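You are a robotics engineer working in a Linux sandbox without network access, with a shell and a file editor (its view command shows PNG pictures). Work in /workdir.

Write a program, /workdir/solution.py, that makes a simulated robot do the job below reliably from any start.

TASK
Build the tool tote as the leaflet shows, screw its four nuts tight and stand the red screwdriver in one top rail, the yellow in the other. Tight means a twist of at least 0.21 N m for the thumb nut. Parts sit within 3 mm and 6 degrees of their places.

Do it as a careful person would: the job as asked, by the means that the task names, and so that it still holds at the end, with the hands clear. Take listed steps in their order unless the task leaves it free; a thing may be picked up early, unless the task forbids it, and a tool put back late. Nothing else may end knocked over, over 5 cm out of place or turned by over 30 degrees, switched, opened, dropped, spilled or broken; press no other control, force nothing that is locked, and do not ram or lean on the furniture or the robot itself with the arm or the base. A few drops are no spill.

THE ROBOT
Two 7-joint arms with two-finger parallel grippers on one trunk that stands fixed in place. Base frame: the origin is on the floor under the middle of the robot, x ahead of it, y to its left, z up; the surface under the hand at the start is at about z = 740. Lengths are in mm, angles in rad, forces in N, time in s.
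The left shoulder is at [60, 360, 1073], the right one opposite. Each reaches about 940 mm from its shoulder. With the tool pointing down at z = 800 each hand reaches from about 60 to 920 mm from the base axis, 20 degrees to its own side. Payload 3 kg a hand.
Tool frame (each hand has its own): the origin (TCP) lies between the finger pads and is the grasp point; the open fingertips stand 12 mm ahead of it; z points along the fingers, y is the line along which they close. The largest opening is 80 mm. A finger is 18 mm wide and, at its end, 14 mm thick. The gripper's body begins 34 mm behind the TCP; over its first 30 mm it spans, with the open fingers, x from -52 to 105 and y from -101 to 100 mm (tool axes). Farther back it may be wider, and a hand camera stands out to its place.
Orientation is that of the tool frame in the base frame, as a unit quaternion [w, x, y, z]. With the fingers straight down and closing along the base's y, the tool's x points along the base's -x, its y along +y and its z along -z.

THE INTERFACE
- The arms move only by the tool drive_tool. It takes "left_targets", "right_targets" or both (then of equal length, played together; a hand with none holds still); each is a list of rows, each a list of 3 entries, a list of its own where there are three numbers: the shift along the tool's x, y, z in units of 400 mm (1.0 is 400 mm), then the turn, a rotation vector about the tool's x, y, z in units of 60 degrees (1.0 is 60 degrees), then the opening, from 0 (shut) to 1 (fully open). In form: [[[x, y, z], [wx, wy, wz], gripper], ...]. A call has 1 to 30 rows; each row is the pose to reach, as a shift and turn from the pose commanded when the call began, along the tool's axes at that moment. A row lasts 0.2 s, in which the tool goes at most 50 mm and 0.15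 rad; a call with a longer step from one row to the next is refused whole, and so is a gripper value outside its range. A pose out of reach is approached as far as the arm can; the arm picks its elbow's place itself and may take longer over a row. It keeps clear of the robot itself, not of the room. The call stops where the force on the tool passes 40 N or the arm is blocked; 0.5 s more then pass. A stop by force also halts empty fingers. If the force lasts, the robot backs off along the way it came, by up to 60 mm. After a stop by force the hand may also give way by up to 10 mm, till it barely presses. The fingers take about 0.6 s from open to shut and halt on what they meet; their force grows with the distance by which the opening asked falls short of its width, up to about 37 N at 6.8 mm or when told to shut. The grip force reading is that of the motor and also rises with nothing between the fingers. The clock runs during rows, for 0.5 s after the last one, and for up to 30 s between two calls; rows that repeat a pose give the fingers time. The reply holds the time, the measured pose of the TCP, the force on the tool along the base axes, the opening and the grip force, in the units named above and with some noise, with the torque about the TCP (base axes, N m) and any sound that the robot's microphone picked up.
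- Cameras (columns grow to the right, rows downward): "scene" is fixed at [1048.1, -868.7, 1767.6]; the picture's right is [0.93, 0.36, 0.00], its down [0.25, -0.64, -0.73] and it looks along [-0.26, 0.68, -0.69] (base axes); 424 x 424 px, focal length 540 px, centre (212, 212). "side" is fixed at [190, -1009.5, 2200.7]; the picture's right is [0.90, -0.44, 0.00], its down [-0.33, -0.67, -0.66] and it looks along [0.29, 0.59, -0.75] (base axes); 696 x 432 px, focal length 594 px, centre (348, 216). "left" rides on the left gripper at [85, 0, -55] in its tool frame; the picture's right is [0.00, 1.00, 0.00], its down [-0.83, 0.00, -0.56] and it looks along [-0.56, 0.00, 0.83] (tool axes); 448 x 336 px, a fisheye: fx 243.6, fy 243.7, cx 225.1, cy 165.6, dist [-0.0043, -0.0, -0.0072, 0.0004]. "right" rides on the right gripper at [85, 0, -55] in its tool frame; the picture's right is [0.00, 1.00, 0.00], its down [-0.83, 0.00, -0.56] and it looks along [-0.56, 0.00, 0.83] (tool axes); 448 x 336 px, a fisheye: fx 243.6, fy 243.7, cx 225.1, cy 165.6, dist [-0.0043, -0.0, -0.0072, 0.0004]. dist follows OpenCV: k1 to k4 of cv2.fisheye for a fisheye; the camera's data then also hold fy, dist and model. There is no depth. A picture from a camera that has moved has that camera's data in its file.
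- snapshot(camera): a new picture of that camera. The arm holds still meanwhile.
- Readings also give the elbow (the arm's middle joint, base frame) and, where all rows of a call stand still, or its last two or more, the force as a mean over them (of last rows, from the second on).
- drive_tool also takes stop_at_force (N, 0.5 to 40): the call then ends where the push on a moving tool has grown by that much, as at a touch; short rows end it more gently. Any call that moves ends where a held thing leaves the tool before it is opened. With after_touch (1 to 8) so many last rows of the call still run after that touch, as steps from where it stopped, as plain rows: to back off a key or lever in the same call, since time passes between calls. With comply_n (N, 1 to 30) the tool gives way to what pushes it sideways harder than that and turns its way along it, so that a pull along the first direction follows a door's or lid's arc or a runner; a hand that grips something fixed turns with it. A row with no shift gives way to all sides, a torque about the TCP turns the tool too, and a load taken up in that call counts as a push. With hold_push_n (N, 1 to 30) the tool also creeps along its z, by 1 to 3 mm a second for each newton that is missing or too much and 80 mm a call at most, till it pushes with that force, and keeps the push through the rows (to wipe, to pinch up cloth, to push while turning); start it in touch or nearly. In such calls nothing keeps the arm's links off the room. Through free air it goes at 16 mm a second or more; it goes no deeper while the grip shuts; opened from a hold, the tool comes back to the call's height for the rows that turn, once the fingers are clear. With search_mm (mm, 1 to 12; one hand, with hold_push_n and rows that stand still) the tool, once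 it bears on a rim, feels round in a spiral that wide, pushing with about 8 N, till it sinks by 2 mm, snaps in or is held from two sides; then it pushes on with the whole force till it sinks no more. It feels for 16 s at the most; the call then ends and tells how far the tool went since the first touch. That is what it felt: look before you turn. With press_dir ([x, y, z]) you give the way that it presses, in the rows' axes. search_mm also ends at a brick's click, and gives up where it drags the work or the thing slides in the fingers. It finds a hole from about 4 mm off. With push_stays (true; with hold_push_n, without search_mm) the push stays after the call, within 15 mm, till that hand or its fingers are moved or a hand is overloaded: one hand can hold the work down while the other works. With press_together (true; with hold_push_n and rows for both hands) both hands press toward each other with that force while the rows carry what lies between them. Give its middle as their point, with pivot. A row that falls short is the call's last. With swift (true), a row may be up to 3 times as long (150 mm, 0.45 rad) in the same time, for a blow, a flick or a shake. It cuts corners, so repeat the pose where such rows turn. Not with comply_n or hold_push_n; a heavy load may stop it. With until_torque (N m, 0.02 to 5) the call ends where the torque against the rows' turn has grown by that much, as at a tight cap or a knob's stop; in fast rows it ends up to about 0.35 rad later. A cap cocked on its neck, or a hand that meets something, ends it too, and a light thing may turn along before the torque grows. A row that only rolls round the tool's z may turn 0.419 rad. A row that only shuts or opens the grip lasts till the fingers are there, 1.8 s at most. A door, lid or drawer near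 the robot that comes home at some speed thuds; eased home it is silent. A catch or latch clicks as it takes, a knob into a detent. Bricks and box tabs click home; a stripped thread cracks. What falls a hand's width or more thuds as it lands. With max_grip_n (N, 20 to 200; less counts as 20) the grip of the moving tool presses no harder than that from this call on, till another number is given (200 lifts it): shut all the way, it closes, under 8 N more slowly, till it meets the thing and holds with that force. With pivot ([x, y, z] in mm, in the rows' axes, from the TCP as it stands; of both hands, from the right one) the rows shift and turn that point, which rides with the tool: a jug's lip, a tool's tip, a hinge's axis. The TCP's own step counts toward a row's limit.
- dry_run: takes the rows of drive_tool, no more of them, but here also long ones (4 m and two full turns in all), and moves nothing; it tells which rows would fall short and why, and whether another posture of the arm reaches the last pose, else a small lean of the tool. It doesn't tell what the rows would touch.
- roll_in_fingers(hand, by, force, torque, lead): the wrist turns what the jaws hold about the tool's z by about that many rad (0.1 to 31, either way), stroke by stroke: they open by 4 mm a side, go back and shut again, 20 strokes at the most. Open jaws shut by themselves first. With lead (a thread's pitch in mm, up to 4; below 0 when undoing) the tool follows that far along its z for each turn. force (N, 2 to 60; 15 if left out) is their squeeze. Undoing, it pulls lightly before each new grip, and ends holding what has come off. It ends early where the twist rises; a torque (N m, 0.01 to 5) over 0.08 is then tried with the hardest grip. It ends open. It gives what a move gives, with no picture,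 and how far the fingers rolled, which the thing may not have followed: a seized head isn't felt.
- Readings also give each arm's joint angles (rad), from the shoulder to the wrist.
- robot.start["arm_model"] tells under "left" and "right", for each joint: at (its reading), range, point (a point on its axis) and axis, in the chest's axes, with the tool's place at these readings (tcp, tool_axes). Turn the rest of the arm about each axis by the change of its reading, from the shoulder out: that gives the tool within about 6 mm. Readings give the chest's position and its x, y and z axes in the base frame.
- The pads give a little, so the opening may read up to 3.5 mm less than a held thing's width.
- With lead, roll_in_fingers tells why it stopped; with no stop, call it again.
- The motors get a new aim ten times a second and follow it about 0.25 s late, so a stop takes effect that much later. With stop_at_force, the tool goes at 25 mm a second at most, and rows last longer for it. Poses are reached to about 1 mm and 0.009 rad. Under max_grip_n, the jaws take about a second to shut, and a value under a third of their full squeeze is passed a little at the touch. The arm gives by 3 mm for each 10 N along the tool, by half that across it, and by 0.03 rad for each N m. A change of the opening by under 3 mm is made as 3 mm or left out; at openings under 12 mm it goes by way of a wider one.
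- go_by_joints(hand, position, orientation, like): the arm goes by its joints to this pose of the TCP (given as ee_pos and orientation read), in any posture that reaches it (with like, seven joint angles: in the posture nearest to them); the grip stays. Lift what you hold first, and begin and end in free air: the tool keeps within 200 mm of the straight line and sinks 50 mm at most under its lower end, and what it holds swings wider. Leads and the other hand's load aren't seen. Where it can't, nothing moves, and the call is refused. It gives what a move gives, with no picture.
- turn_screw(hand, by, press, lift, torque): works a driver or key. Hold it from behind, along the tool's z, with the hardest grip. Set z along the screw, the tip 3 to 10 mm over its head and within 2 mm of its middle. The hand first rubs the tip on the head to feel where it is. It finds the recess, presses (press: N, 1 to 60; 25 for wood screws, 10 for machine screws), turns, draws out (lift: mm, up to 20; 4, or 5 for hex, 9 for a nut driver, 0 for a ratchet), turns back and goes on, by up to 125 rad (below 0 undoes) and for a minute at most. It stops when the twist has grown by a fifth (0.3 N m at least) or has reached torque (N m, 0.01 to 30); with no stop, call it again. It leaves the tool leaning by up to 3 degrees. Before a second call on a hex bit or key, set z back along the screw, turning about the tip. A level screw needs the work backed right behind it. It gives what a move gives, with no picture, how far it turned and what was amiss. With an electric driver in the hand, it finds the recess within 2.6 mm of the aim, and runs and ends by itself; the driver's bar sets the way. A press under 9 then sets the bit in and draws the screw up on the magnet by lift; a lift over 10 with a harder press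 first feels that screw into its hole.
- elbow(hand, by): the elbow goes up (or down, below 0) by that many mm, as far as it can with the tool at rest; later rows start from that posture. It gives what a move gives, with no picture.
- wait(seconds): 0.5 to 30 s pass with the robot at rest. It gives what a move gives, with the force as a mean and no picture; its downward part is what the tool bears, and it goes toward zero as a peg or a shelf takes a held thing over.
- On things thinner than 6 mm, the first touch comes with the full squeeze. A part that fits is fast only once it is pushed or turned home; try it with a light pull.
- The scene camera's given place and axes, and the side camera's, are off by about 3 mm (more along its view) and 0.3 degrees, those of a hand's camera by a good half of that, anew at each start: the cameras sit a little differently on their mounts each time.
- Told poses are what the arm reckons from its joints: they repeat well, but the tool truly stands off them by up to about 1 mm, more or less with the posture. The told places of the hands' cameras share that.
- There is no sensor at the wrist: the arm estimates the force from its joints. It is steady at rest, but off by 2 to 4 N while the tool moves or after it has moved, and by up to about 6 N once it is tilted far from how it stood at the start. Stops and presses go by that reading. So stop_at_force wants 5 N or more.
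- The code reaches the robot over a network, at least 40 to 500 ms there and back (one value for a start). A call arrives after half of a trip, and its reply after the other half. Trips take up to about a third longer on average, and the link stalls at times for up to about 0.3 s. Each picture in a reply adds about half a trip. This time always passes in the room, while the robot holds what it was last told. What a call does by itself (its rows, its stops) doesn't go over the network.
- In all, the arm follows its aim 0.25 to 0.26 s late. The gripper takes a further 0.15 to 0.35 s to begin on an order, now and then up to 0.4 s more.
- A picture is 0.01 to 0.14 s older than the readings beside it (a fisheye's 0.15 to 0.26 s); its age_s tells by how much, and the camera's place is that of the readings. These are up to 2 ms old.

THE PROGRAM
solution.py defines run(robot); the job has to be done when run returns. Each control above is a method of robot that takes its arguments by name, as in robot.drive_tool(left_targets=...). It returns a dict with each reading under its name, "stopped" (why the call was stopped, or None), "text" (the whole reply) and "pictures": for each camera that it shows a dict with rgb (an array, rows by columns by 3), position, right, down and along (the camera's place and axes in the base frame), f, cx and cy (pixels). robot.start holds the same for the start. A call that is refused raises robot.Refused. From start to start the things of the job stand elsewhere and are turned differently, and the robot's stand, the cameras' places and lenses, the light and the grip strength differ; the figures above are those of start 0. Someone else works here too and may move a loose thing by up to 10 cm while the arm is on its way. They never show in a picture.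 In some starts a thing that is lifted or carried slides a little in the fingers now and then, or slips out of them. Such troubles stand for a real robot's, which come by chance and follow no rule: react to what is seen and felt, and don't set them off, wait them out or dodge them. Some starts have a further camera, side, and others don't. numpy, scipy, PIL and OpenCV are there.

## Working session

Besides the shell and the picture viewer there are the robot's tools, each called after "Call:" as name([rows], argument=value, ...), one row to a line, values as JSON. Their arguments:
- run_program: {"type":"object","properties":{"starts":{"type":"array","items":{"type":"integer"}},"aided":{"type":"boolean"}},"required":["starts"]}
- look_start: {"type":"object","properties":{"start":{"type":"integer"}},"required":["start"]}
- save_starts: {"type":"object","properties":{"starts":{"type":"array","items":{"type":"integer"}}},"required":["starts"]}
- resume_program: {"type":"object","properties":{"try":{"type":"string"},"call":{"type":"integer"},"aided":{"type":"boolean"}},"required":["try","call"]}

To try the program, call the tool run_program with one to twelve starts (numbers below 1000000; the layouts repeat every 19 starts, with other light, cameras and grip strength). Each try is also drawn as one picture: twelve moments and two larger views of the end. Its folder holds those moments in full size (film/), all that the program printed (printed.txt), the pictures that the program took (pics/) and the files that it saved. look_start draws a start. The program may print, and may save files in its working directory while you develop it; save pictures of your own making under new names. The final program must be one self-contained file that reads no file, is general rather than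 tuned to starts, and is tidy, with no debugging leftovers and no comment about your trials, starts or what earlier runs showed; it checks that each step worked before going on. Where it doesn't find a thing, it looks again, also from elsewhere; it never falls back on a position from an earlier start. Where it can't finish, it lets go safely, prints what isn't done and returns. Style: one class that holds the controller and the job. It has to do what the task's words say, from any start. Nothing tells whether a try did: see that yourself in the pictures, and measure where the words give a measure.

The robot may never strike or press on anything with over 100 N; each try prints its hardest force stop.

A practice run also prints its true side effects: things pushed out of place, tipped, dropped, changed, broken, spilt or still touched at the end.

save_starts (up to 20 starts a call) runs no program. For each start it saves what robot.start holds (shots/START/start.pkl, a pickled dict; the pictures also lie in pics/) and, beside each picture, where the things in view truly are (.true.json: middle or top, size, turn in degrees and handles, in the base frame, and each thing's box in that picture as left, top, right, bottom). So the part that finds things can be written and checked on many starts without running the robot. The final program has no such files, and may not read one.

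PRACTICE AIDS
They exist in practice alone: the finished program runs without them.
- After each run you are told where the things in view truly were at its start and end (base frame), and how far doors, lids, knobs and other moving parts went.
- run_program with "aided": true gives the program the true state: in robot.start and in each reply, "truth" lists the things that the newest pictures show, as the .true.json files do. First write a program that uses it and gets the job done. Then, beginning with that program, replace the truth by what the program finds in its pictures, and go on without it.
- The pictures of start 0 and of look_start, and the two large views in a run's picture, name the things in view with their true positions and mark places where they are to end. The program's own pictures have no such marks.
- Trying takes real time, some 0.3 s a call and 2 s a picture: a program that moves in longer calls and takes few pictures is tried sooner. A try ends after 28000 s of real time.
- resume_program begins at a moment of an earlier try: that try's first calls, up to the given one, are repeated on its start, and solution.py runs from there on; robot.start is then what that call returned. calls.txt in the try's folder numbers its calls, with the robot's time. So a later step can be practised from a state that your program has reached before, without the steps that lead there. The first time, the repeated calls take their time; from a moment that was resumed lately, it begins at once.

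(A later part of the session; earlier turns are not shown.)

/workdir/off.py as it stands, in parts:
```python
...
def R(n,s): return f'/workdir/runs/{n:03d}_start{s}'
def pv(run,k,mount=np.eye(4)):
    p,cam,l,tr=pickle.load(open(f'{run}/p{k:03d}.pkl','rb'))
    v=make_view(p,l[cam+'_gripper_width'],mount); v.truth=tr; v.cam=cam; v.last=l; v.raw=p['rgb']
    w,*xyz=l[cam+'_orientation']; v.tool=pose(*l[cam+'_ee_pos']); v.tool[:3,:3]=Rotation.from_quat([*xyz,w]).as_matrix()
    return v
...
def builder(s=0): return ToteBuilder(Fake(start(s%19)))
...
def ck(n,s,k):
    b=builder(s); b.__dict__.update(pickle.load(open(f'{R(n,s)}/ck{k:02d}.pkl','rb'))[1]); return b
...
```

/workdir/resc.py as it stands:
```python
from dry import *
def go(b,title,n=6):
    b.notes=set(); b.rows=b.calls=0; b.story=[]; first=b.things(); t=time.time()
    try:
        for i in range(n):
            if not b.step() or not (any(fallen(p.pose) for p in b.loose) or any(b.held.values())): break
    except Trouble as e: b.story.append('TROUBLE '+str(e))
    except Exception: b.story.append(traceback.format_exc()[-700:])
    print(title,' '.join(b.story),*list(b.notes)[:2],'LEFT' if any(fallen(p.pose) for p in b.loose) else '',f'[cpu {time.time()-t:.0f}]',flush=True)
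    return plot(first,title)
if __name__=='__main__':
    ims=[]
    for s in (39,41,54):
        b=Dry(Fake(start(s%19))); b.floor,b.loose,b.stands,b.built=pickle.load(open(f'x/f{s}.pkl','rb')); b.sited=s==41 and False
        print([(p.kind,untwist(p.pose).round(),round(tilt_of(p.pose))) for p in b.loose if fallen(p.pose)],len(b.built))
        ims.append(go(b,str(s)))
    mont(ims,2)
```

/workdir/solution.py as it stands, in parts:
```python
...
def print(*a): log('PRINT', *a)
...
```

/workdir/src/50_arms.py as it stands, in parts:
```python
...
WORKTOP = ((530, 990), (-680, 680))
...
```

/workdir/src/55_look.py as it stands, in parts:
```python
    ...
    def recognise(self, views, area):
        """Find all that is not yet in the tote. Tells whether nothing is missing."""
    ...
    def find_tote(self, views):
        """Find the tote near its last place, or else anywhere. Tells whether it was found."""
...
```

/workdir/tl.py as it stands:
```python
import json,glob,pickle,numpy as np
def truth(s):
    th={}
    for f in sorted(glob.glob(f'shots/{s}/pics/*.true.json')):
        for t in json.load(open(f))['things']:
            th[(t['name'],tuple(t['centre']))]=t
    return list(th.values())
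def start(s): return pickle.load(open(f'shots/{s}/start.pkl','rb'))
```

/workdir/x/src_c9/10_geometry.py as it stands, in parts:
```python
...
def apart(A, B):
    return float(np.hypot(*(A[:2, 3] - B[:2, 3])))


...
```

```bash
cd /workdir && cat ev.py off.py mkset.py src/dev.txt x/full.txt x/quick.txt x/drop.txt; ls runs | tail -30 | tr '\n' ' '
```

```text
# ev.py I.. : candidates with their evidence -> x/ev/I.pkl
import os; os.environ['OMP_NUM_THREADS']=os.environ['OPENBLAS_NUM_THREADS']='1'
import off
from mkset import *
cv2.setNumThreads(1)
E=pickle.load(open('x/set.pkl','rb'))
real=off.credit
for i in map(int,sys.argv[1:]):
    e=E[i]; b,vs,cl,tr=load_case(e); b.find_tote(vs); rec=[]; t0=time.time()
    alltr={tuple(np.round(np.array(t['centre'])/3)):t for v in vs for t in v.truth}.values()
    def err(kind,T): return min([np.linalg.norm(middle_of(kind,T)[:3,3]-t['centre']) for t in alltr if NAME[kind] in t['name']]+[999])
    def spy(views,kind,T,others,nv):
        r=real(views,kind,T,others,nv); q=0
        rec.append((sys._getframe(1).f_code.co_name,kind,err(kind,T),q,*evidence(views,kind,T,others),r,T)); return r
    off.credit=spy
    b.look_closely=lambda v,k,T:(T,1); out=[]
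    def ff(v,kind,area):
        f=b.fallen_poses(v,kind,area); out.append((kind,f))
    b.find_fallen=ff; b.recognise(vs,[(c-220,c+220) for c in e['sus'][:2]])
    print(i,e['kind'],'%.0fs'%(time.time()-t0),'loose',[(p.kind,round(err(p.kind,p.pose))) for p in b.loose if p.kind not in ('nut','red','yellow') and err(p.kind,p.pose)>3.5],
          [(k,[(round(err(k,T)),round(float(q),2)) for T,q in f[:1]+[x for x in f if mismatch(k,x[0],f[0][0])>8][:2]]) for k,f in out],flush=True)
    pickle.dump(rec,open(f'x/ev/{i}.pkl','wb'))
import glob,pickle,json,sys,time
exec(''.join(open(f).read() for f in sorted(glob.glob('/workdir/src/*.py'))))
from tl import truth,start
def svrun(s): return f'runs/{"004" if s<10 else "005"}_start{s}'
CAM_IN_TOOL=np.eye(4); CAM_IN_TOOL[:3,:3]=np.array([[0,1,0],[-.8275,0,-.5614],[-.5614,0,.8275]]).T; CAM_IN_TOOL[:3,3]=(85,0,-55)
def oldview(run,n,mount=np.eye(4)):
    p,l=pickle.load(open(f'{run}/{n}.pkl','rb'))
    v=make_view(p,79.9,mount); v.tool=v.told@inv(CAM_IN_TOOL); return v
def R(n,s): return f'/workdir/runs/{n:03d}_start{s}'
def pv(run,k,mount=np.eye(4)):
    p,cam,l,tr=pickle.load(open(f'{run}/p{k:03d}.pkl','rb'))
    v=make_view(p,l[cam+'_gripper_width'],mount); v.truth=tr; v.cam=cam; v.last=l; v.raw=p['rgb']
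    w,*xyz=l[cam+'_orientation']; v.tool=pose(*l[cam+'_ee_pos']); v.tool[:3,:3]=Rotation.from_quat([*xyz,w]).as_matrix()
    return v
def tpose(t,dyaw=0): return pose(t['centre'][0],t['centre'][1],t['foot_top_z'][0],t['yaw']+dyaw)
def draw(v,items=(),sc=3,others=(),gamma=.8):
    im=cv2.resize((255*(getattr(v,'raw',v.rgb)[:,:,::-1].clip(0,255)/255)**gamma).astype(np.uint8),None,fx=sc,fy=sc,interpolation=cv2.INTER_CUBIC)
    for i,(shape,T) in enumerate(items):
        A=inv(v.pose)@T
        e=seen_edges(v,shape,A,screens_for(v,list(others)+[it for j,it in enumerate(items) if j!=i]))
        for a,b in pixels(v,carry(A,e)):
            a,b=a+.3*(b-a),a+.7*(b-a)
            cv2.line(im,tuple(np.rint(((a+.5)*sc-.5)*16).astype(int)),tuple(np.rint(((b+.5)*sc-.5)*16).astype(int)),(255,0,255),1,cv2.LINE_AA,4)
    return im
def mont(ims,ncol,name='v/a.png'):
    ims=list(ims)
    while len(ims)%ncol: ims.append(ims[0]*0)
    cv2.imwrite('/workdir/'+name,np.vstack([np.hstack(ims[i:i+ncol]) for i in range(0,len(ims),ncol)]))
np.set_printoptions(precision=2,suppress=True,linewidth=170)
class Fake:
    def __init__(s,st): s.start=st
def builder(s=0): return ToteBuilder(Fake(start(s%19)))
if __name__=='__main__':
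    n,s,sc,nc=int(sys.argv[1]),int(sys.argv[2]),float(sys.argv[3]),int(sys.argv[4])
    mont([draw(pv(R(n,s),int(k)),sc=sc) for k in sys.argv[5:]],nc)

COL={'floor':(90,160,210),'post':(60,60,60),'short':(0,150,0),'long':(0,150,0),'divider':(0,110,190),'handle':(200,0,0),'rail':(0,120,255),'nut':(0,0,0),'red':(0,0,255),'yellow':(0,200,230),'rack':(200,200,200),'block':(170,170,170)}
def plot(items,title='',sc=.42,extra=()):
    im=np.full((int(560*sc),int(1240*sc),3),255,np.uint8)
    P=lambda p: np.c_[(660-p[:,1])*sc,(1030-p[:,0])*sc].round().astype(np.int32)
    for y in (360,-360): cv2.circle(im,tuple(P(np.array([[60,y]]))[0].tolist()),int(800*sc),(225,225,225),1)
    cv2.line(im,*[tuple(q) for q in P(np.array([[515,700],[515,-700]])).tolist()],(180,180,180))
    for k,T in sorted(items,key=lambda i:i[0] not in('rack','block','floor')):
        cv2.fillConvexPoly(im,cv2.convexHull(P(carry(T,SKINS[k]))),COL[k])
    for k,T in extra: cv2.polylines(im,[cv2.convexHull(P(carry(T,SKINS[k])))],True,(255,0,255))
    cv2.putText(im,title,(4,14),0,.5,(0,0,0)); im[-1]=0; im[:,-1]=0
    return im
def load(s):
    b=builder(s); b.floor,b.loose,b.stands=pickle.load(open(f'/workdir/x/w{s}.pkl','rb')); return b
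def fk(st,hand,q):
    m=st['arm_model'][hand]; chest=np.eye(4); chest[:3,:3]=np.array(st['chest axes']).T; chest[:3,3]=st['chest position']
    T=chest.copy(); out=[]
    for p,a,at,qq in zip(m['point'],m['axis'],m['at'],q):
        p=np.array(p,float); a=np.array(a,float); out.append((carry(T,p),T[:3,:3]@a))
        T=T@pose(*p)@twist([0,0,0,*np.degrees(a*(qq-at))])@pose(*-p)
    return out,carry(T,m['tcp'])
def ck(n,s,k):
    b=builder(s); b.__dict__.update(pickle.load(open(f'{R(n,s)}/ck{k:02d}.pkl','rb'))[1]); return b
def log(*a): pass
from off import *
import re
NAME={'post':'post','short':'short','long':'long side','divider':'divider','handle':'handle','rail':'rail','nut':'nut','red':'red','yellow':'yellow'}
def events(run,s):
    L=open(R(run,s)+'/log.txt').read().split('\n')
    for idx,l in enumerate(L):
        if l.startswith('TROUBLE') and re.search('slipped|dropped|drawn into',l):
            kind=[k for k in KINDS if "a "+KINDS[k].name in l][0]
            cs=[int(x.split()[1][2:]) for x in L[:idx] if x.startswith('== ck')]
            pics=[];close=[];tgt=pics
            for x in L[idx+1:]:
                if x.startswith(('find','seated','tote again')): tgt=close
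                if x.startswith(('== ck','TROUBLE')): break
                m=re.match(r'  #\d+ pic (\d+) (\w+)',x)
                if m: tgt.append((int(m.group(1)),m.group(2)))
            sus=[x for x in L[:idx] if ' p=[' in x][-1]; sus=np.array(eval(re.search(r' p=(\[.*?\])',sus).group(1)))
            if len(pics)==16 and cs: yield dict(run=run,s=s,kind=kind,ck=cs[-1],pics=pics,close=close,sus=sus)
def load_case(e):
    b=ck(e['run'],e['s'],e['ck']); b.held={h:None for h in HANDS}; b.floor=upright(b.floor)
    def V(ps):
        vs=[pv(R(e['run'],e['s']),k,b.mount[h]) for k,h in ps]
        for v,(k,h) in zip(vs,ps): v.by=h
        return vs
    vs=V(e['pics']); tr={}
    for v in vs:
        for t in v.truth or []:
            if NAME[e['kind']] in t['name']: tr[tuple(np.round(np.array(t['centre'])/3))]=t
    return b,vs,V(e['close']),list(tr.values())
if __name__=='__main__':
    E=[e for run in map(int,sys.argv[1:]) for d in sorted(glob.glob(f'runs/{run:03d}_start*')) for e in events(run,int(d.split('start')[1]))]
    pickle.dump(E,open('x/set.pkl','wb'))
    for i,e in enumerate(E):
        b,vs,cl,tr=load_case(e); known=[middle_of(k,T)[:3,3] for k,T in b.things() if k==e['kind']]
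        odd=[t for t in tr if all(np.linalg.norm(np.array(t['centre'])-k)>5 for k in known)]
        print(i,e['run'],e['s'],e['ck'],e['kind'],len(cl),[(np.round(t['centre']).astype(int).tolist(),t['tilt']) for t in odd])


# ======================================================================= dev
import builtins, pickle, time, traceback
np.set_printoptions(precision=2, suppress=True, linewidth=200)
LOG = open('log.txt', 'w')
def log(*a): builtins.print(*a, file=LOG, flush=True)
class Spy:
    def __init__(s, robot): s.r = robot; s.start = robot.start; s.Refused = robot.Refused; s.n = 0; s.last = robot.start; s.truth = {}; s.k = 0
    def __getattr__(s, name):
        def call(**kw):
            r = getattr(s.r, name)(**kw); s.n += 1
            if name == 'snapshot':
                cam = kw['camera']
                pickle.dump((r['pictures'][cam], cam, {k: v for k, v in s.last.items() if k not in ('pictures', 'arm_model')}, r.get('truth')), open(f'p{s.k:03d}.pkl', 'wb'))
                log(f'  #{s.n} pic {s.k} {cam}'); s.k += 1; s.shot = r
                return r
            if name == 'dry_run': return r
            s.last = r
            h = kw.get('hand') or ('left' if 'left_targets' in kw else 'right')
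            extra = [l for l in r['text'].split('\n') if not l.startswith(('left', 'right', 'time_s', 'chest', 'truth')) or ' hand ' in l]
            o = {k: (len(v) if k.endswith('targets') else v) for k, v in kw.items() if k != 'hand'}
            log(f"  #{s.n} t={r['time_s']} {name[:5]} {h[0]} {list(o.values())} p={r[h+'_ee_pos']} F={r[h+'_wrist_force']} T={r[h+'_torque']} w={r[h+'_gripper_width']} g={r[h+'_grip_force']}", r['stopped'] or '', *extra)
            return r
        return call
STATE = None
CK = [0]
def checkpoint(b):
    i = CK[0]; CK[0] += 1
    pickle.dump((b.robot.n, {k: v for k, v in b.__dict__.items() if k not in ('robot', 'now', 'take_stock')}), open(f'ck{i:02d}.pkl', 'wb'))
    log(f"== ck{i} call {b.robot.n} t={b.robot.last['time_s']} built {len(b.built) - 1} cpu {time.process_time():.0f}")
def begin(robot):
    robot = Spy(robot)
    if STATE:
        import base64
        robot.n, d = pickle.loads(base64.b64decode(STATE)); b = ToteBuilder.__new__(ToteBuilder); b.__dict__.update(d); b.robot = robot; b.now = robot.r.wait(seconds=0.5); robot.n += 1; robot.last = b.now
        b.take_stock = lambda: b.__dict__.pop('take_stock')
        return b
    return ToteBuilder(robot)
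def print(*a): log('PRINT', *a)
def run(robot):
    try: begin(robot).build()
    except Exception: log('CRASH', traceback.format_exc()[-900:])
_full = ToteBuilder.tighten
def _tighten(self, hand, nut, first, swing):
    if not any(p.kind == 'nut' and p.fast for p in self.built): return _full(self, hand, nut, first, swing)
    self.sight_nut(hand, nut); self.let_go(hand); nut.fast = True
ToteBuilder.tighten = _tighten
import sys
RNG = np.random.default_rng()
_drive = ToteBuilder.drive
def _drop_drive(self, hand, path, openings=None, **o):
    part = self.held[hand]
    if part and not o and sys._getframe(1).f_code.co_name == 'travel' and sys._getframe(2).f_code.co_name in ('bring_over', 'set_down') \
            and not getattr(self, 'spare', 0) and RNG.uniform() < DROP.get(part.kind, 0):
        k = int(min(len(path), 1 + len(path) * RNG.uniform() ** 1.5))
        self.held[hand] = None; self.spare = 1; w = self.width(hand)
        _drive(self, hand, path[:k + 1], [0.0] * max(0, k - 1) + [min(80, w + 9)] * 2)
        _drive(self, hand, [self.aim[hand]] * 3)
        raise Trouble(f"a {KINDS[part.kind].name} was dropped at row {k} of {len(path)}")
    return _drive(self, hand, path, openings, **o)
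ToteBuilder.drive = _drop_drive
def _build(self):
    troubles, idle, lost = 0, 0, True
    while self.due() != UNTIL:
        before = sum(p.fast for p in self.built)
        try:
            if lost: self.take_stock()
            lost = False
            checkpoint(self)
            if not self.step(): break
        except (Trouble, ValueError, self.robot.Refused) as trouble:
            log("TROUBLE", trouble, ">".join(f.name for f in traceback.extract_tb(trouble.__traceback__)))
            troubles, lost = troubles + 1 + 2 * any(w in str(trouble) for w in ("not all parts", "can't be", "wrong way")), True
        if sum(p.fast for p in self.built) > before: troubles = idle = self.spare = 0
        idle += 1
        if troubles > 3 or idle > 25:
            kind = self.due(); log("TROUBLE GIVING UP", kind)
            if kind == 'post' or any(self.held.values()) or not self.sited: break
            self.built.append(SimpleNamespace(kind=kind, seat=self.wanted(kind)[-1], fast=True)); troubles = idle = self.spare = 0
    self.leave(); print("The run ends at", self.due())
ToteBuilder.build = _build
021_start24 021_start39 021_start41 021_start42 021_start43 021_start45 021_start47 021_start52 021_start54 021_start57 022_start39 022_start42 022_start43 022_start47 022_start54 022_start58 022_start59 022_start60 022_start61 022_start62 023_start0 023_start10 023_start12 023_start13 023_start16 023_start2 023_start3 023_start6 023_start7 023_start9 
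```

```bash
cd /workdir && cat > iv.py <<'EOF'
# iv.py RUN S.. : replay the initial survey offline and compare with the run's first checkpoint
import os; os.environ['OMP_NUM_THREADS']=os.environ['OPENBLAS_NUM_THREADS']='1'
import off
from mkset import *
cv2.setNumThreads(1)
run=int(sys.argv[1])
for s in map(int,sys.argv[2:]):
    c=ck(run,s,0); b=builder(s); b.mount=c.mount; vs=[]; t=time.time(); L=[]
    off.log=lambda *a:L.append(a)
    for k in range(16):
        v=pv(R(run,s),k); h=v.cam; v=pv(R(run,s),k,c.mount[h]); v.by=h; vs.append(v)
    b.find_fallen=lambda *a:print('FALLEN',a[1])
    b.find_tote(vs); ok=b.recognise(vs,WORKTOP)
    d=[(p.kind,round(min(apart(p.pose,q.pose) for q in c.loose+c.stands if q.kind==p.kind),1)) for p in b.loose+b.stands]
    print(s,ok,'%.0fs'%(time.time()-t),[x for x in d if x[1]>1.5],'boards',[float(a[2]) for a in L if a[0]=='board'],'rack',[[float(q) for q in a[1]] for a in L if a[0]=='rack fits'],flush=True)
EOF
(python iv.py 22 39 42 43 47 54 > x/o1 2>&1; python iv.py 23 0 10 12 13 16 >> x/o1 2>&1) & (python iv.py 22 58 59 60 61 62 > x/o2 2>&1;  python iv.py 23 2 3 6 7 9 >> x/o2 2>&1); wait; cat x/o1 x/o2 | cut -c1-250
```

```text
39 True 17s [] boards [0.78, 0.8, 0.66, 0.81, 0.75, 0.67, 0.67] rack [[0.3, 0.74]]
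42 True 17s [] boards [0.82, 0.81, 0.76, 0.82, 0.79, 0.76, 0.7] rack [[0.31, 0.78]]
43 True 20s [] boards [0.75, 0.71, 0.7, 0.76, 0.66, 0.72, 0.62] rack [[0.24, 0.66]]
47 True 19s [] boards [0.8, 0.79, 0.89, 0.88, 0.74, 0.8, 0.72] rack [[0.32, 0.8]]
54 True 20s [] boards [0.82, 0.8, 0.68, 0.8, 0.86, 0.8, 0.73] rack [[0.27, 0.81]]
0 True 21s [] boards [0.66, 0.62, 0.8, 0.74, 0.66, 0.71, 0.58] rack [[0.24, 0.72]]
10 True 19s [] boards [0.73, 0.76, 0.76, 0.89, 0.82, 0.76, 0.76] rack [[0.39, 0.81]]
12 True 18s [] boards [0.68, 0.7, 0.9, 0.86, 0.78, 0.7, 0.76] rack [[0.29, 0.75]]
FALLEN short
FALLEN long
FALLEN divider
FALLEN handle
13 False 20s [] boards [] rack [[0.17, 0.19]]
16 True 18s [] boards [0.71, 0.69, 0.83, 0.88, 0.82, 0.77, 0.7] rack [[0.29, 0.78]]
58 True 17s [] boards [0.79, 0.72, 0.65, 0.85, 0.75, 0.76, 0.67] rack [[0.27, 0.78]]
59 True 18s [] boards [0.69, 0.63, 0.74, 0.77, 0.62, 0.65, 0.65] rack [[0.27, 0.64]]
60 True 19s [] boards [0.81, 0.78, 0.85, 0.86, 0.85, 0.8, 0.72] rack [[0.31, 0.8]]
61 True 19s [] boards [0.78, 0.77, 0.85, 0.83, 0.84, 0.75, 0.71] rack [[0.34, 0.81]]
62 True 19s [] boards [0.79, 0.71, 0.73, 0.88, 0.7, 0.73, 0.7] rack [[0.26, 0.72]]
2 True 20s [] boards [0.77, 0.76, 0.75, 0.82, 0.82, 0.81, 0.71] rack [[0.25, 0.77]]
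3 True 20s [] boards [0.78, 0.77, 0.72, 0.87, 0.82, 0.8, 0.75] rack [[0.28, 0.8]]
6 True 19s [] boards [0.77, 0.78, 0.83, 0.82, 0.8, 0.67, 0.63] rack [[0.22, 0.72]]
7 True 19s [] boards [0.57, 0.7, 0.88, 0.75, 0.68, 0.79, 0.65] rack [[0.24, 0.77]]
9 True 18s [] boards [0.64, 0.73, 0.81, 0.73, 0.72, 0.75, 0.56] rack [[0.28, 0.71]]
```

```bash
cd /workdir && cat resc2.py; export OMP_NUM_THREADS=1 OPENBLAS_NUM_THREADS=1; (timeout 500 python resc2.py 0 4 post red > x/o1 2>&1 & timeout 500 python resc2.py 0 4 rail nut > x/o2 2>&1; wait; cat x/o1 x/o2 | cut -c1-200)
```

```text
from resc import *
KS=dict(post=1,short=5,long=7,divider=9,handle=10,rail=2,nut=14,red=18)
def case(seed,kind):
    rng=np.random.default_rng(seed); n=int(rng.integers(19)); b=Dry(Fake(start(n))); b.floor,b.loose,b.stands=pickle.load(open(f'x/w{n}.pkl','rb'))
    b.notes=set(); b.rows=b.calls=0; b.story=[]
    k=KS[kind] if kind!='nut' or seed%2 else 2
    while len(b.built)-1<k or (k>4 and not b.sited): b.step()
    p=([q for q in b.loose if q.kind==kind] or [q for q in b.loose if q.kind in DRIVERS])[0]; tree=cKDTree(b.cloud(p)[:,:2]); R_=[(T,) for T in attitudes(kind) if fallen(T) and np.abs(T[2,:3]).max()>.999 and carry(T,SKINS[kind])[:,2].max()<53]
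    for i in range(3000):
        s=rng.uniform(); c=p.pose[:2,3]*s+b.floor[:2,3]*(1-s)+rng.normal(size=2)*(30+i/20)
        T=pose(*c,TABLE,rng.uniform(0,360))@R_[rng.integers(len(R_))][0]; q=carry(T,SKINS[kind])[:,:2]
        if tree.query(q)[0].min()>3 and q[:,0].min()>520 and q[:,0].max()<900 and (np.abs(carry(inv(b.floor),np.c_[q,q[:,0]*0])[:,:2])>(137,82)).any(1).all(): break
    p.pose=alike(kind,T)[0]
    return go(b,f'{kind}{seed} L{n} t{tilt_of(p.pose):.0f}',8)
if __name__=='__main__':
    ims=[case(s,k) for k in sys.argv[3:] for s in range(int(sys.argv[1]),int(sys.argv[2]))]
    mont(ims,3,f'v/r_{sys.argv[3]}.png')
post0 L16 t90 poR>/90 HANDOVER  [cpu 1]
post1 L8 t90 poR>/90 HANDOVER  [cpu 1]
post2 L15 t90 poR>/90 HANDOVER  [cpu 1]
post3 L15 t90 raR>/5$5 poR>/75 HANDOVER  [cpu 2]
red0 L16 t90 yeR>/90 HANDOVER <15>  [cpu 2]
red1 L8 t90 slide-yeR75 yeR>/60 HANDOVER <40>  [cpu 13]
red2 L15 t90 slide-yeR75 yeR>/90 HANDOVER <30>  [cpu 10]
red3 L15 t90 yeR>/105 HANDOVER <15>  [cpu 1]
rail0 L16 t90 raR>/90 HANDOVER  [cpu 1]
rail1 L8 t90 raR>/90 HANDOVER  [cpu 25]
rail2 L15 t90 raR>/90 HANDOVER  [cpu 2]
rail3 L15 t90 raR>/90 HANDOVER  [cpu 2]
nut0 L16 t180 nuL>/180 TROUBLE a thumb nut is held the wrong way  [cpu 2]
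nut1 L8 t180 nuR>/180 TROUBLE a thumb nut is held the wrong way  [cpu 2]
nut2 L15 t90 poR> nuR>/135 HANDOVER  [cpu 2]
nut3 L15 t90 slide-nuR100 nuR>/120 HANDOVER  [cpu 34]
```

```bash
cd /workdir && cat src/35_find.py && grep -m12 -E "^find|^rack" runs/023_start13/log.txt
```

```text
# ---------------------------------------------------------------- finding parts in plan views

CELL, LAYER = 2.0, 7.0


def tint(rgb, colour):
    """Where a picture, in which the table is (1, 1, 1), has the colour."""
    r, g, b = np.moveaxis(rgb, -1, 0)
    if colour == "green":
        return g > 1.25 * r
    if colour == "red":
        return r > 2.2 * g
    if colour == "yellow":
        return (g > 2.8 * b) & (g > 0.72 * r)
    if colour == "wood":
        return (r > 1.3 * b) & (r > g) & (r < 2.2 * g)
    return (colour == "black") & (np.maximum(np.abs(r - g), np.abs(b - g)) < 0.1 + 0.1 * g) & (g < 0.55)


def seen_on(view, points):
    """Where a grid of points lies in the picture, and which of them it shows."""
    uv = pixels(view, carry(inv(view.pose), points))
    few = points[::4, ::4]
    hidden = screened(view.hand, LENS, carry(inv(view.tool), few.reshape(-1, 3)), 4).reshape(few.shape[:2])
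    hidden = np.kron(hidden, np.ones((4, 4), bool))[:uv.shape[0], :uv.shape[1]]
    return uv, in_picture(view, uv) & ~hidden


def table_colour(view):
    points = np.stack(np.meshgrid(np.arange(540, 920, 8.0), np.arange(-480, 560, 8.0), TABLE), -1)[:, :, 0]
    uv, ok = seen_on(view, points)
    rgb = sample(view.rgb, uv)[ok] if ok.sum() > 50 else view.rgb.reshape(-1, 3)
    colourful = np.ptp(rgb, axis=1) / (rgb.sum(1) + 1) - rgb.sum(1) / 8000
    return np.median(rgb[colourful <= np.percentile(colourful, 30)], 0) + 1


def plan_view(views, xs, ys, z, colour):
    """Over a level plane: the novel edges that the views agree on, as doubled directions, and the colour's share."""
    points = np.stack(np.meshgrid(xs, ys, z, indexing="ij"), -1)[:, :, 0]
    total = np.zeros((len(xs), len(ys), 3), np.float32)
    weights = np.full((len(xs), len(ys), 1), 1e-3, np.float32)
    for view in views:
        eye = view.pose[:3, 3]
        near = np.ix_(np.abs(xs - eye[0]) < 560, np.abs(ys - eye[1]) < 400)
        if min(points[near].shape[:2]) < 4 or eye[2] < z + 20:
            continue
        uv, ok = seen_on(view, points[near])
        rgb = sample(view.rgb, uv) / view.white
        edges = edge_field(np.sqrt(rgb.clip(0)).astype(np.float32), 0.4) * sample(view.novel, uv)[..., None]
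        field = np.dstack([edges, tint(rgb, colour)])
        weight = cv2.erode(ok.astype(np.float32), None) * (250 / np.linalg.norm(points[near] - eye, axis=2)) ** 3
        total[near] += field * weight[..., None]
        weights[near] += weight[..., None]
    return cv2.GaussianBlur(total / weights, (0, 0), 0.7)


def stencil(shape, top, yaw, half):
    """What plan_view shows around a shape whose top face lies in the plane."""
    out = np.zeros((2 * half + 1, 2 * half + 1, 3), np.float32)
    edges = carry(pose(yaw=yaw), shape.edges[(np.abs(shape.edges[:, :, 2] - top) < 0.1).all(1)])[:, :, :2]
    run = edges[:, 1] - edges[:, 0]
    angle, length = 2 * np.arctan2(run[:, 0], -run[:, 1]), np.linalg.norm(run, axis=1)
    for share in np.linspace(0.0625, 0.9375, 8):
        i, j = np.rint((edges[:, 0] + share * run) / CELL + half).astype(int).T
        np.add.at(out[:, :, :2], (i, j), np.c_[np.cos(angle), np.sin(angle)] * length[:, None] / length.sum() / 8)
    cells = CELL * np.arange(-half, half + 1)
    grid = np.stack(np.meshgrid(cells, cells, top - 0.1, indexing="ij"), -1).reshape(-1, 3)
    gap = distance(shape, carry(pose(yaw=-yaw), grid)).reshape(out.shape[:2])
    inside, around = gap == 0, (gap > 3) & (gap < 9)
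    out[:, :, 2] = 0.5 * (inside / inside.sum() - around / around.sum())
    return out


def candidates(views, shape, info, area, count):
    """The likeliest (score, pose) pairs for a shape that stands on the table."""
    radius = np.linalg.norm(skin(shape, 7)[:, :2], axis=1).max()
    half = int(radius / CELL) + 6
    xs, ys = (np.arange(lo - half * CELL, hi + half * CELL, CELL) for lo, hi in area)
    field = plan_view(views, xs, ys, TABLE + info.foot + info.level, info.colour)
    best, turn = -9.0, 0.0
    for yaw in np.arange(0, min(info.turn, 180) or 1, max(2.5, 210 / radius)):
        score = cv2.matchTemplate(field, stencil(shape, info.level, yaw, half), cv2.TM_CCORR)
        best, turn = np.maximum(best, score), np.where(score > best, yaw, turn)
    found = []
    for _ in range(count):
        i, j = np.unravel_index(best.argmax(), best.shape)
        found.append((float(best[i, j]), pose(xs[i + half], ys[j + half], TABLE + info.foot, turn[i, j])))
        cv2.circle(best, (int(j), int(i)), int(min(1.5 * radius, 40) / CELL), -9.0, -1)
    return found


def edge_volume(views, xs, ys, layers, colour, known):
    """Plan views at many heights, on every second cell.

    The channels are the edges in eight directions, the colour's share except at the known points, and that negated.
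    """
    volume = np.zeros((10, layers, len(xs[::2]), len(ys[::2])), np.int8)
    angles = np.arange(8) * np.pi / 4
    for k in range(layers):
        field = plan_view(views, xs, ys, TABLE + k * LAYER, colour)
        edges = cv2.dilate((field[..., :2] @ [np.cos(angles), np.sin(angles)]).astype(np.float32), None)
        taken = np.zeros(field.shape[:2], np.uint8)
        cells = np.rint((known[np.abs(known[:, 2] - TABLE - k * LAYER) < LAYER, :2] - (xs[0], ys[0])) / CELL).astype(int)
        taken[tuple(cells[((cells >= 0) & (cells < taken.shape)).all(1)].T)] = 1
        share = field[..., 2] * (cv2.dilate(taken, np.ones((5, 5))) == 0)
        volume[:, k] = np.moveaxis(120 * np.dstack([edges, share, -share])[::2, ::2], -1, 0)
    return volume


def probes(kind, T):
    """What a part at T shows from above: pieces of its edges, and points inside and outside of its outline."""
    shape, points = SHAPES[kind], carry(T, SKINS[kind])
    middle = points.mean(0)
    eye = inv(pose(*middle + 400 * UP) @ tool((0, 0, 0))) @ T
    edges = carry(T, unhidden(shape, eye, []))
    run = edges[:, 1] - edges[:, 0]
    edges = edges[np.linalg.norm(run[:, :2], axis=1) > np.abs(run[:, 2]) / 2]
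    edges = edges[np.linspace(0, len(edges) - 1, 40).astype(int)]
    inside = middle + 0.8 * (points[np.linspace(0, len(points) - 1, 10).astype(int)] - middle)
    outside = edges[:, 0] + 10 * unit(edges[:, 0] - middle)
    outside = outside[np.argsort(-distance(shape, carry(inv(T), outside)))[:20:2]]
    return edges, inside, outside


def cells(spots, Ts):
    """The channels, layers, rows and columns of an edge volume in which a part's probes lie at each of the poses."""
    ends, others = (np.einsum("nij,...j->n...i", Ts[:, :3, :3], p) for p in (spots[0], np.concatenate(spots[1:])))
    run = ends[:, :, 1] - ends[:, :, 0]
    channels = np.rint(np.arctan2(run[..., 0], -run[..., 1]) * 8 / np.pi).astype(int) % 8
    channels = np.c_[channels, np.tile(np.repeat([8, 9], 10), (len(Ts), 1))]
    points = np.concatenate([ends.mean(2), others], 1) + Ts[:, None, :3, 3]
    i, j, k = np.moveaxis(np.rint(points / (2 * CELL, 2 * CELL, LAYER)).astype(int), -1, 0)
    return channels, k.clip(0), i, j


def climb(volume, kind, spots, T):
    """The best (score, pose) near T; poses are in the edge volume's frame."""
    rng, middle = np.random.default_rng(0), SKINS[kind].mean(0)
    best, angle = T[None], 360 / np.ptp(SKINS[kind], axis=0).max()
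    for size in (2.5, 2.0, 1.4, 1.0, 0.6):
        Ts = np.repeat(best, 240 // len(best), 0)
        centres = Ts[:, :3, :3] @ middle + Ts[:, :3, 3] + 2.5 * size * rng.normal(size=(len(Ts), 3))
        turn = Rotation.from_rotvec(min(angle, 6) * size * rng.normal(size=(len(Ts), 3)), degrees=True)
        Ts[:, :3, :3] = turn.as_matrix() @ Ts[:, :3, :3]
        Ts[:, :3, 3] = centres - Ts[:, :3, :3] @ middle
        Ts = np.r_[best, Ts]
        score = volume.take(np.ravel_multi_index(cells(spots, Ts), volume.shape, "clip")).sum(1)
        best = Ts[np.argsort(-score)[:8]]
    return score.max(), best[0]


def distinct(kind, found, count, gap):
    """The best of the (score, pose, ...) entries whose poses differ by more than the gap; only a few for each place."""
    best, middles = [], NOTHING
    for entry in sorted(found, key=lambda f: -f[0])[:12000]:
        middle = middle_of(kind, entry[1])[:3, 3]
        near = np.flatnonzero(np.linalg.norm(middles - middle, axis=1) < 22)
        if len(near) < 5 and all(mismatch(kind, best[i][1], entry[1]) > gap for i in near):
            best, middles = best + [entry], np.r_[middles, [middle]]
        if len(best) == count:
            break
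    return best


def search(views, kind, area, feet, known, count):
    """The likeliest poses for a part that may lie anyhow, with its lowest point near one of these heights."""
    radius = np.linalg.norm(np.ptp(SKINS[kind], axis=0)) / 2
    half = int((radius + 12) / CELL / 2) + 1
    xs, ys = (np.arange(lo - 2 * half * CELL, hi + 2 * half * CELL, CELL) for lo, hi in area)
    layers = int(min(max(feet) + 2 * radius, 168) / LAYER) + 2
    volume = edge_volume(views, xs, ys, layers, KINDS[kind].colour, known)
    windows = np.lib.stride_tricks.sliding_window_view(volume, np.array(volume.shape[2:]) - 2 * half, (2, 3))
    found, corner = [], 2 * CELL * half
    for T in attitudes(kind):
        spots = [carry(inv(T), points) for points in probes(kind, T)]
        Ts = np.array([pose(corner, corner, foot, yaw) @ T for yaw in np.arange(0, 360, 500 / radius) for foot in feet])
        for P, *index in zip(Ts, *cells(spots, Ts)):
            if index[1].max() < layers:
                score = windows[tuple(index)].sum(0, dtype=np.int16)
                for _ in range(3):
                    a, b = divmod(int(score.argmax()), score.shape[1])
                    found.append((score[a, b], pose(2 * CELL * a, 2 * CELL * b) @ P, spots))
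                    score[max(a - 8, 0):a + 9, max(b - 8, 0):b + 9] = 0
    found = [climb(volume, kind, spots, T) for _, T, spots in distinct(kind, found, 10 * count, 10)]
    return [pose(xs[0], ys[0], TABLE) @ T for _, T in distinct(kind, found, count, 7)]


def nearest_views(views, kind, T, count=3):
    """The nearest views that show most of a part at T."""
    points = carry(T, SKINS[kind][::len(SKINS[kind]) // 30 + 1])

    def shown(view):
        free = ~screened(view.hand, LENS, carry(inv(view.tool), points), 2)
        return (free & in_picture(view, pixels(view, carry(inv(view.pose), points)))).mean()

    return sorted([v for v in views if shown(v) > 0.5], key=lambda v: np.linalg.norm(v.pose[:3, 3] - T[:3, 3]))[:count]


def evidence(views, kind, T, others):
    """The share of a part's edges at T that show as novel ones, and the share of it that shows in its colour.

    What the other (shape, pose) pairs hide is left out.
    """
    middle = SKINS[kind].mean(0)
    points, novel, coloured = carry(T, middle + 0.85 * (SKINS[kind][::3] - middle)), [0], [0]
    for view in views:
        pieces = edge_pixels(view, [(SHAPES[kind], T)], others)
        if not len(pieces):
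            continue
        run = pieces[:, 1] - pieces[:, 0]
        angle = 2 * np.arctan2(run[:, 1], -run[:, 0])
        shown = sample(view.edges * view.novel[..., None], pieces.mean(1))
        novel += (shown[:, 0] * np.cos(angle) + shown[:, 1] * np.sin(angle) > 0.3).tolist()
        q = carry(inv(view.pose), points)
        free = in_picture(view, pixels(view, q))
        for shape, place, grow in screens_for(view, others):
            free &= ~screened(shape, inv(place)[:3, 3], carry(inv(place), q), grow + 2)
        coloured += tint(sample(view.rgb, pixels(view, q))[free] / view.white, KINDS[kind].colour).tolist()
    return np.mean(novel), np.mean(coloured)


def credit(views, kind, T, others, novelty):
    """From 0 to 1: how well a part at T has its colour, and this share of novel edges."""
    novel, coloured = evidence(views, kind, T, others)
    return min(1.0, novel / novelty) * (min(1.0, coloured / 0.3) if KINDS[kind].colour else 1.0)


find floor [0.5, 0.12]
find handle [0.18, 0.15, 0.13, 0.17, 0.38]
find post [0.35, 0.27, 0.27, 0.19]
find rail [0.95, 0.93]
find nut [0.96, 0.94, 0.87, 0.89]
find red [0.14]
find yellow [0.13]
rack [-0.2  -0.03 -0.17 -0.1  -0.08 -0.02] 0.72 [0.12 0.09 0.16 0.05 0.06 0.04]
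rack [ 0.43  0.1  -0.37 -0.13 -0.16 -0.08] 0.71 [0.11 0.08 0.13 0.06 0.06 0.03]
rack [-0.03 -0.09 -0.58 -0.23 -0.    0.1 ] 0.79 [0.12 0.1  0.17 0.06 0.08 0.05]
rack [-0.08 -0.26 -0.13 -0.08 -0.08 -0.01] 0.66 [0.12 0.1  0.13 0.07 0.08 0.06]
rack [-0.03  0.38 -0.57  0.09  0.02  0.11] 0.71 [0.11 0.08 0.11 0.07 0.06 0.03]
```

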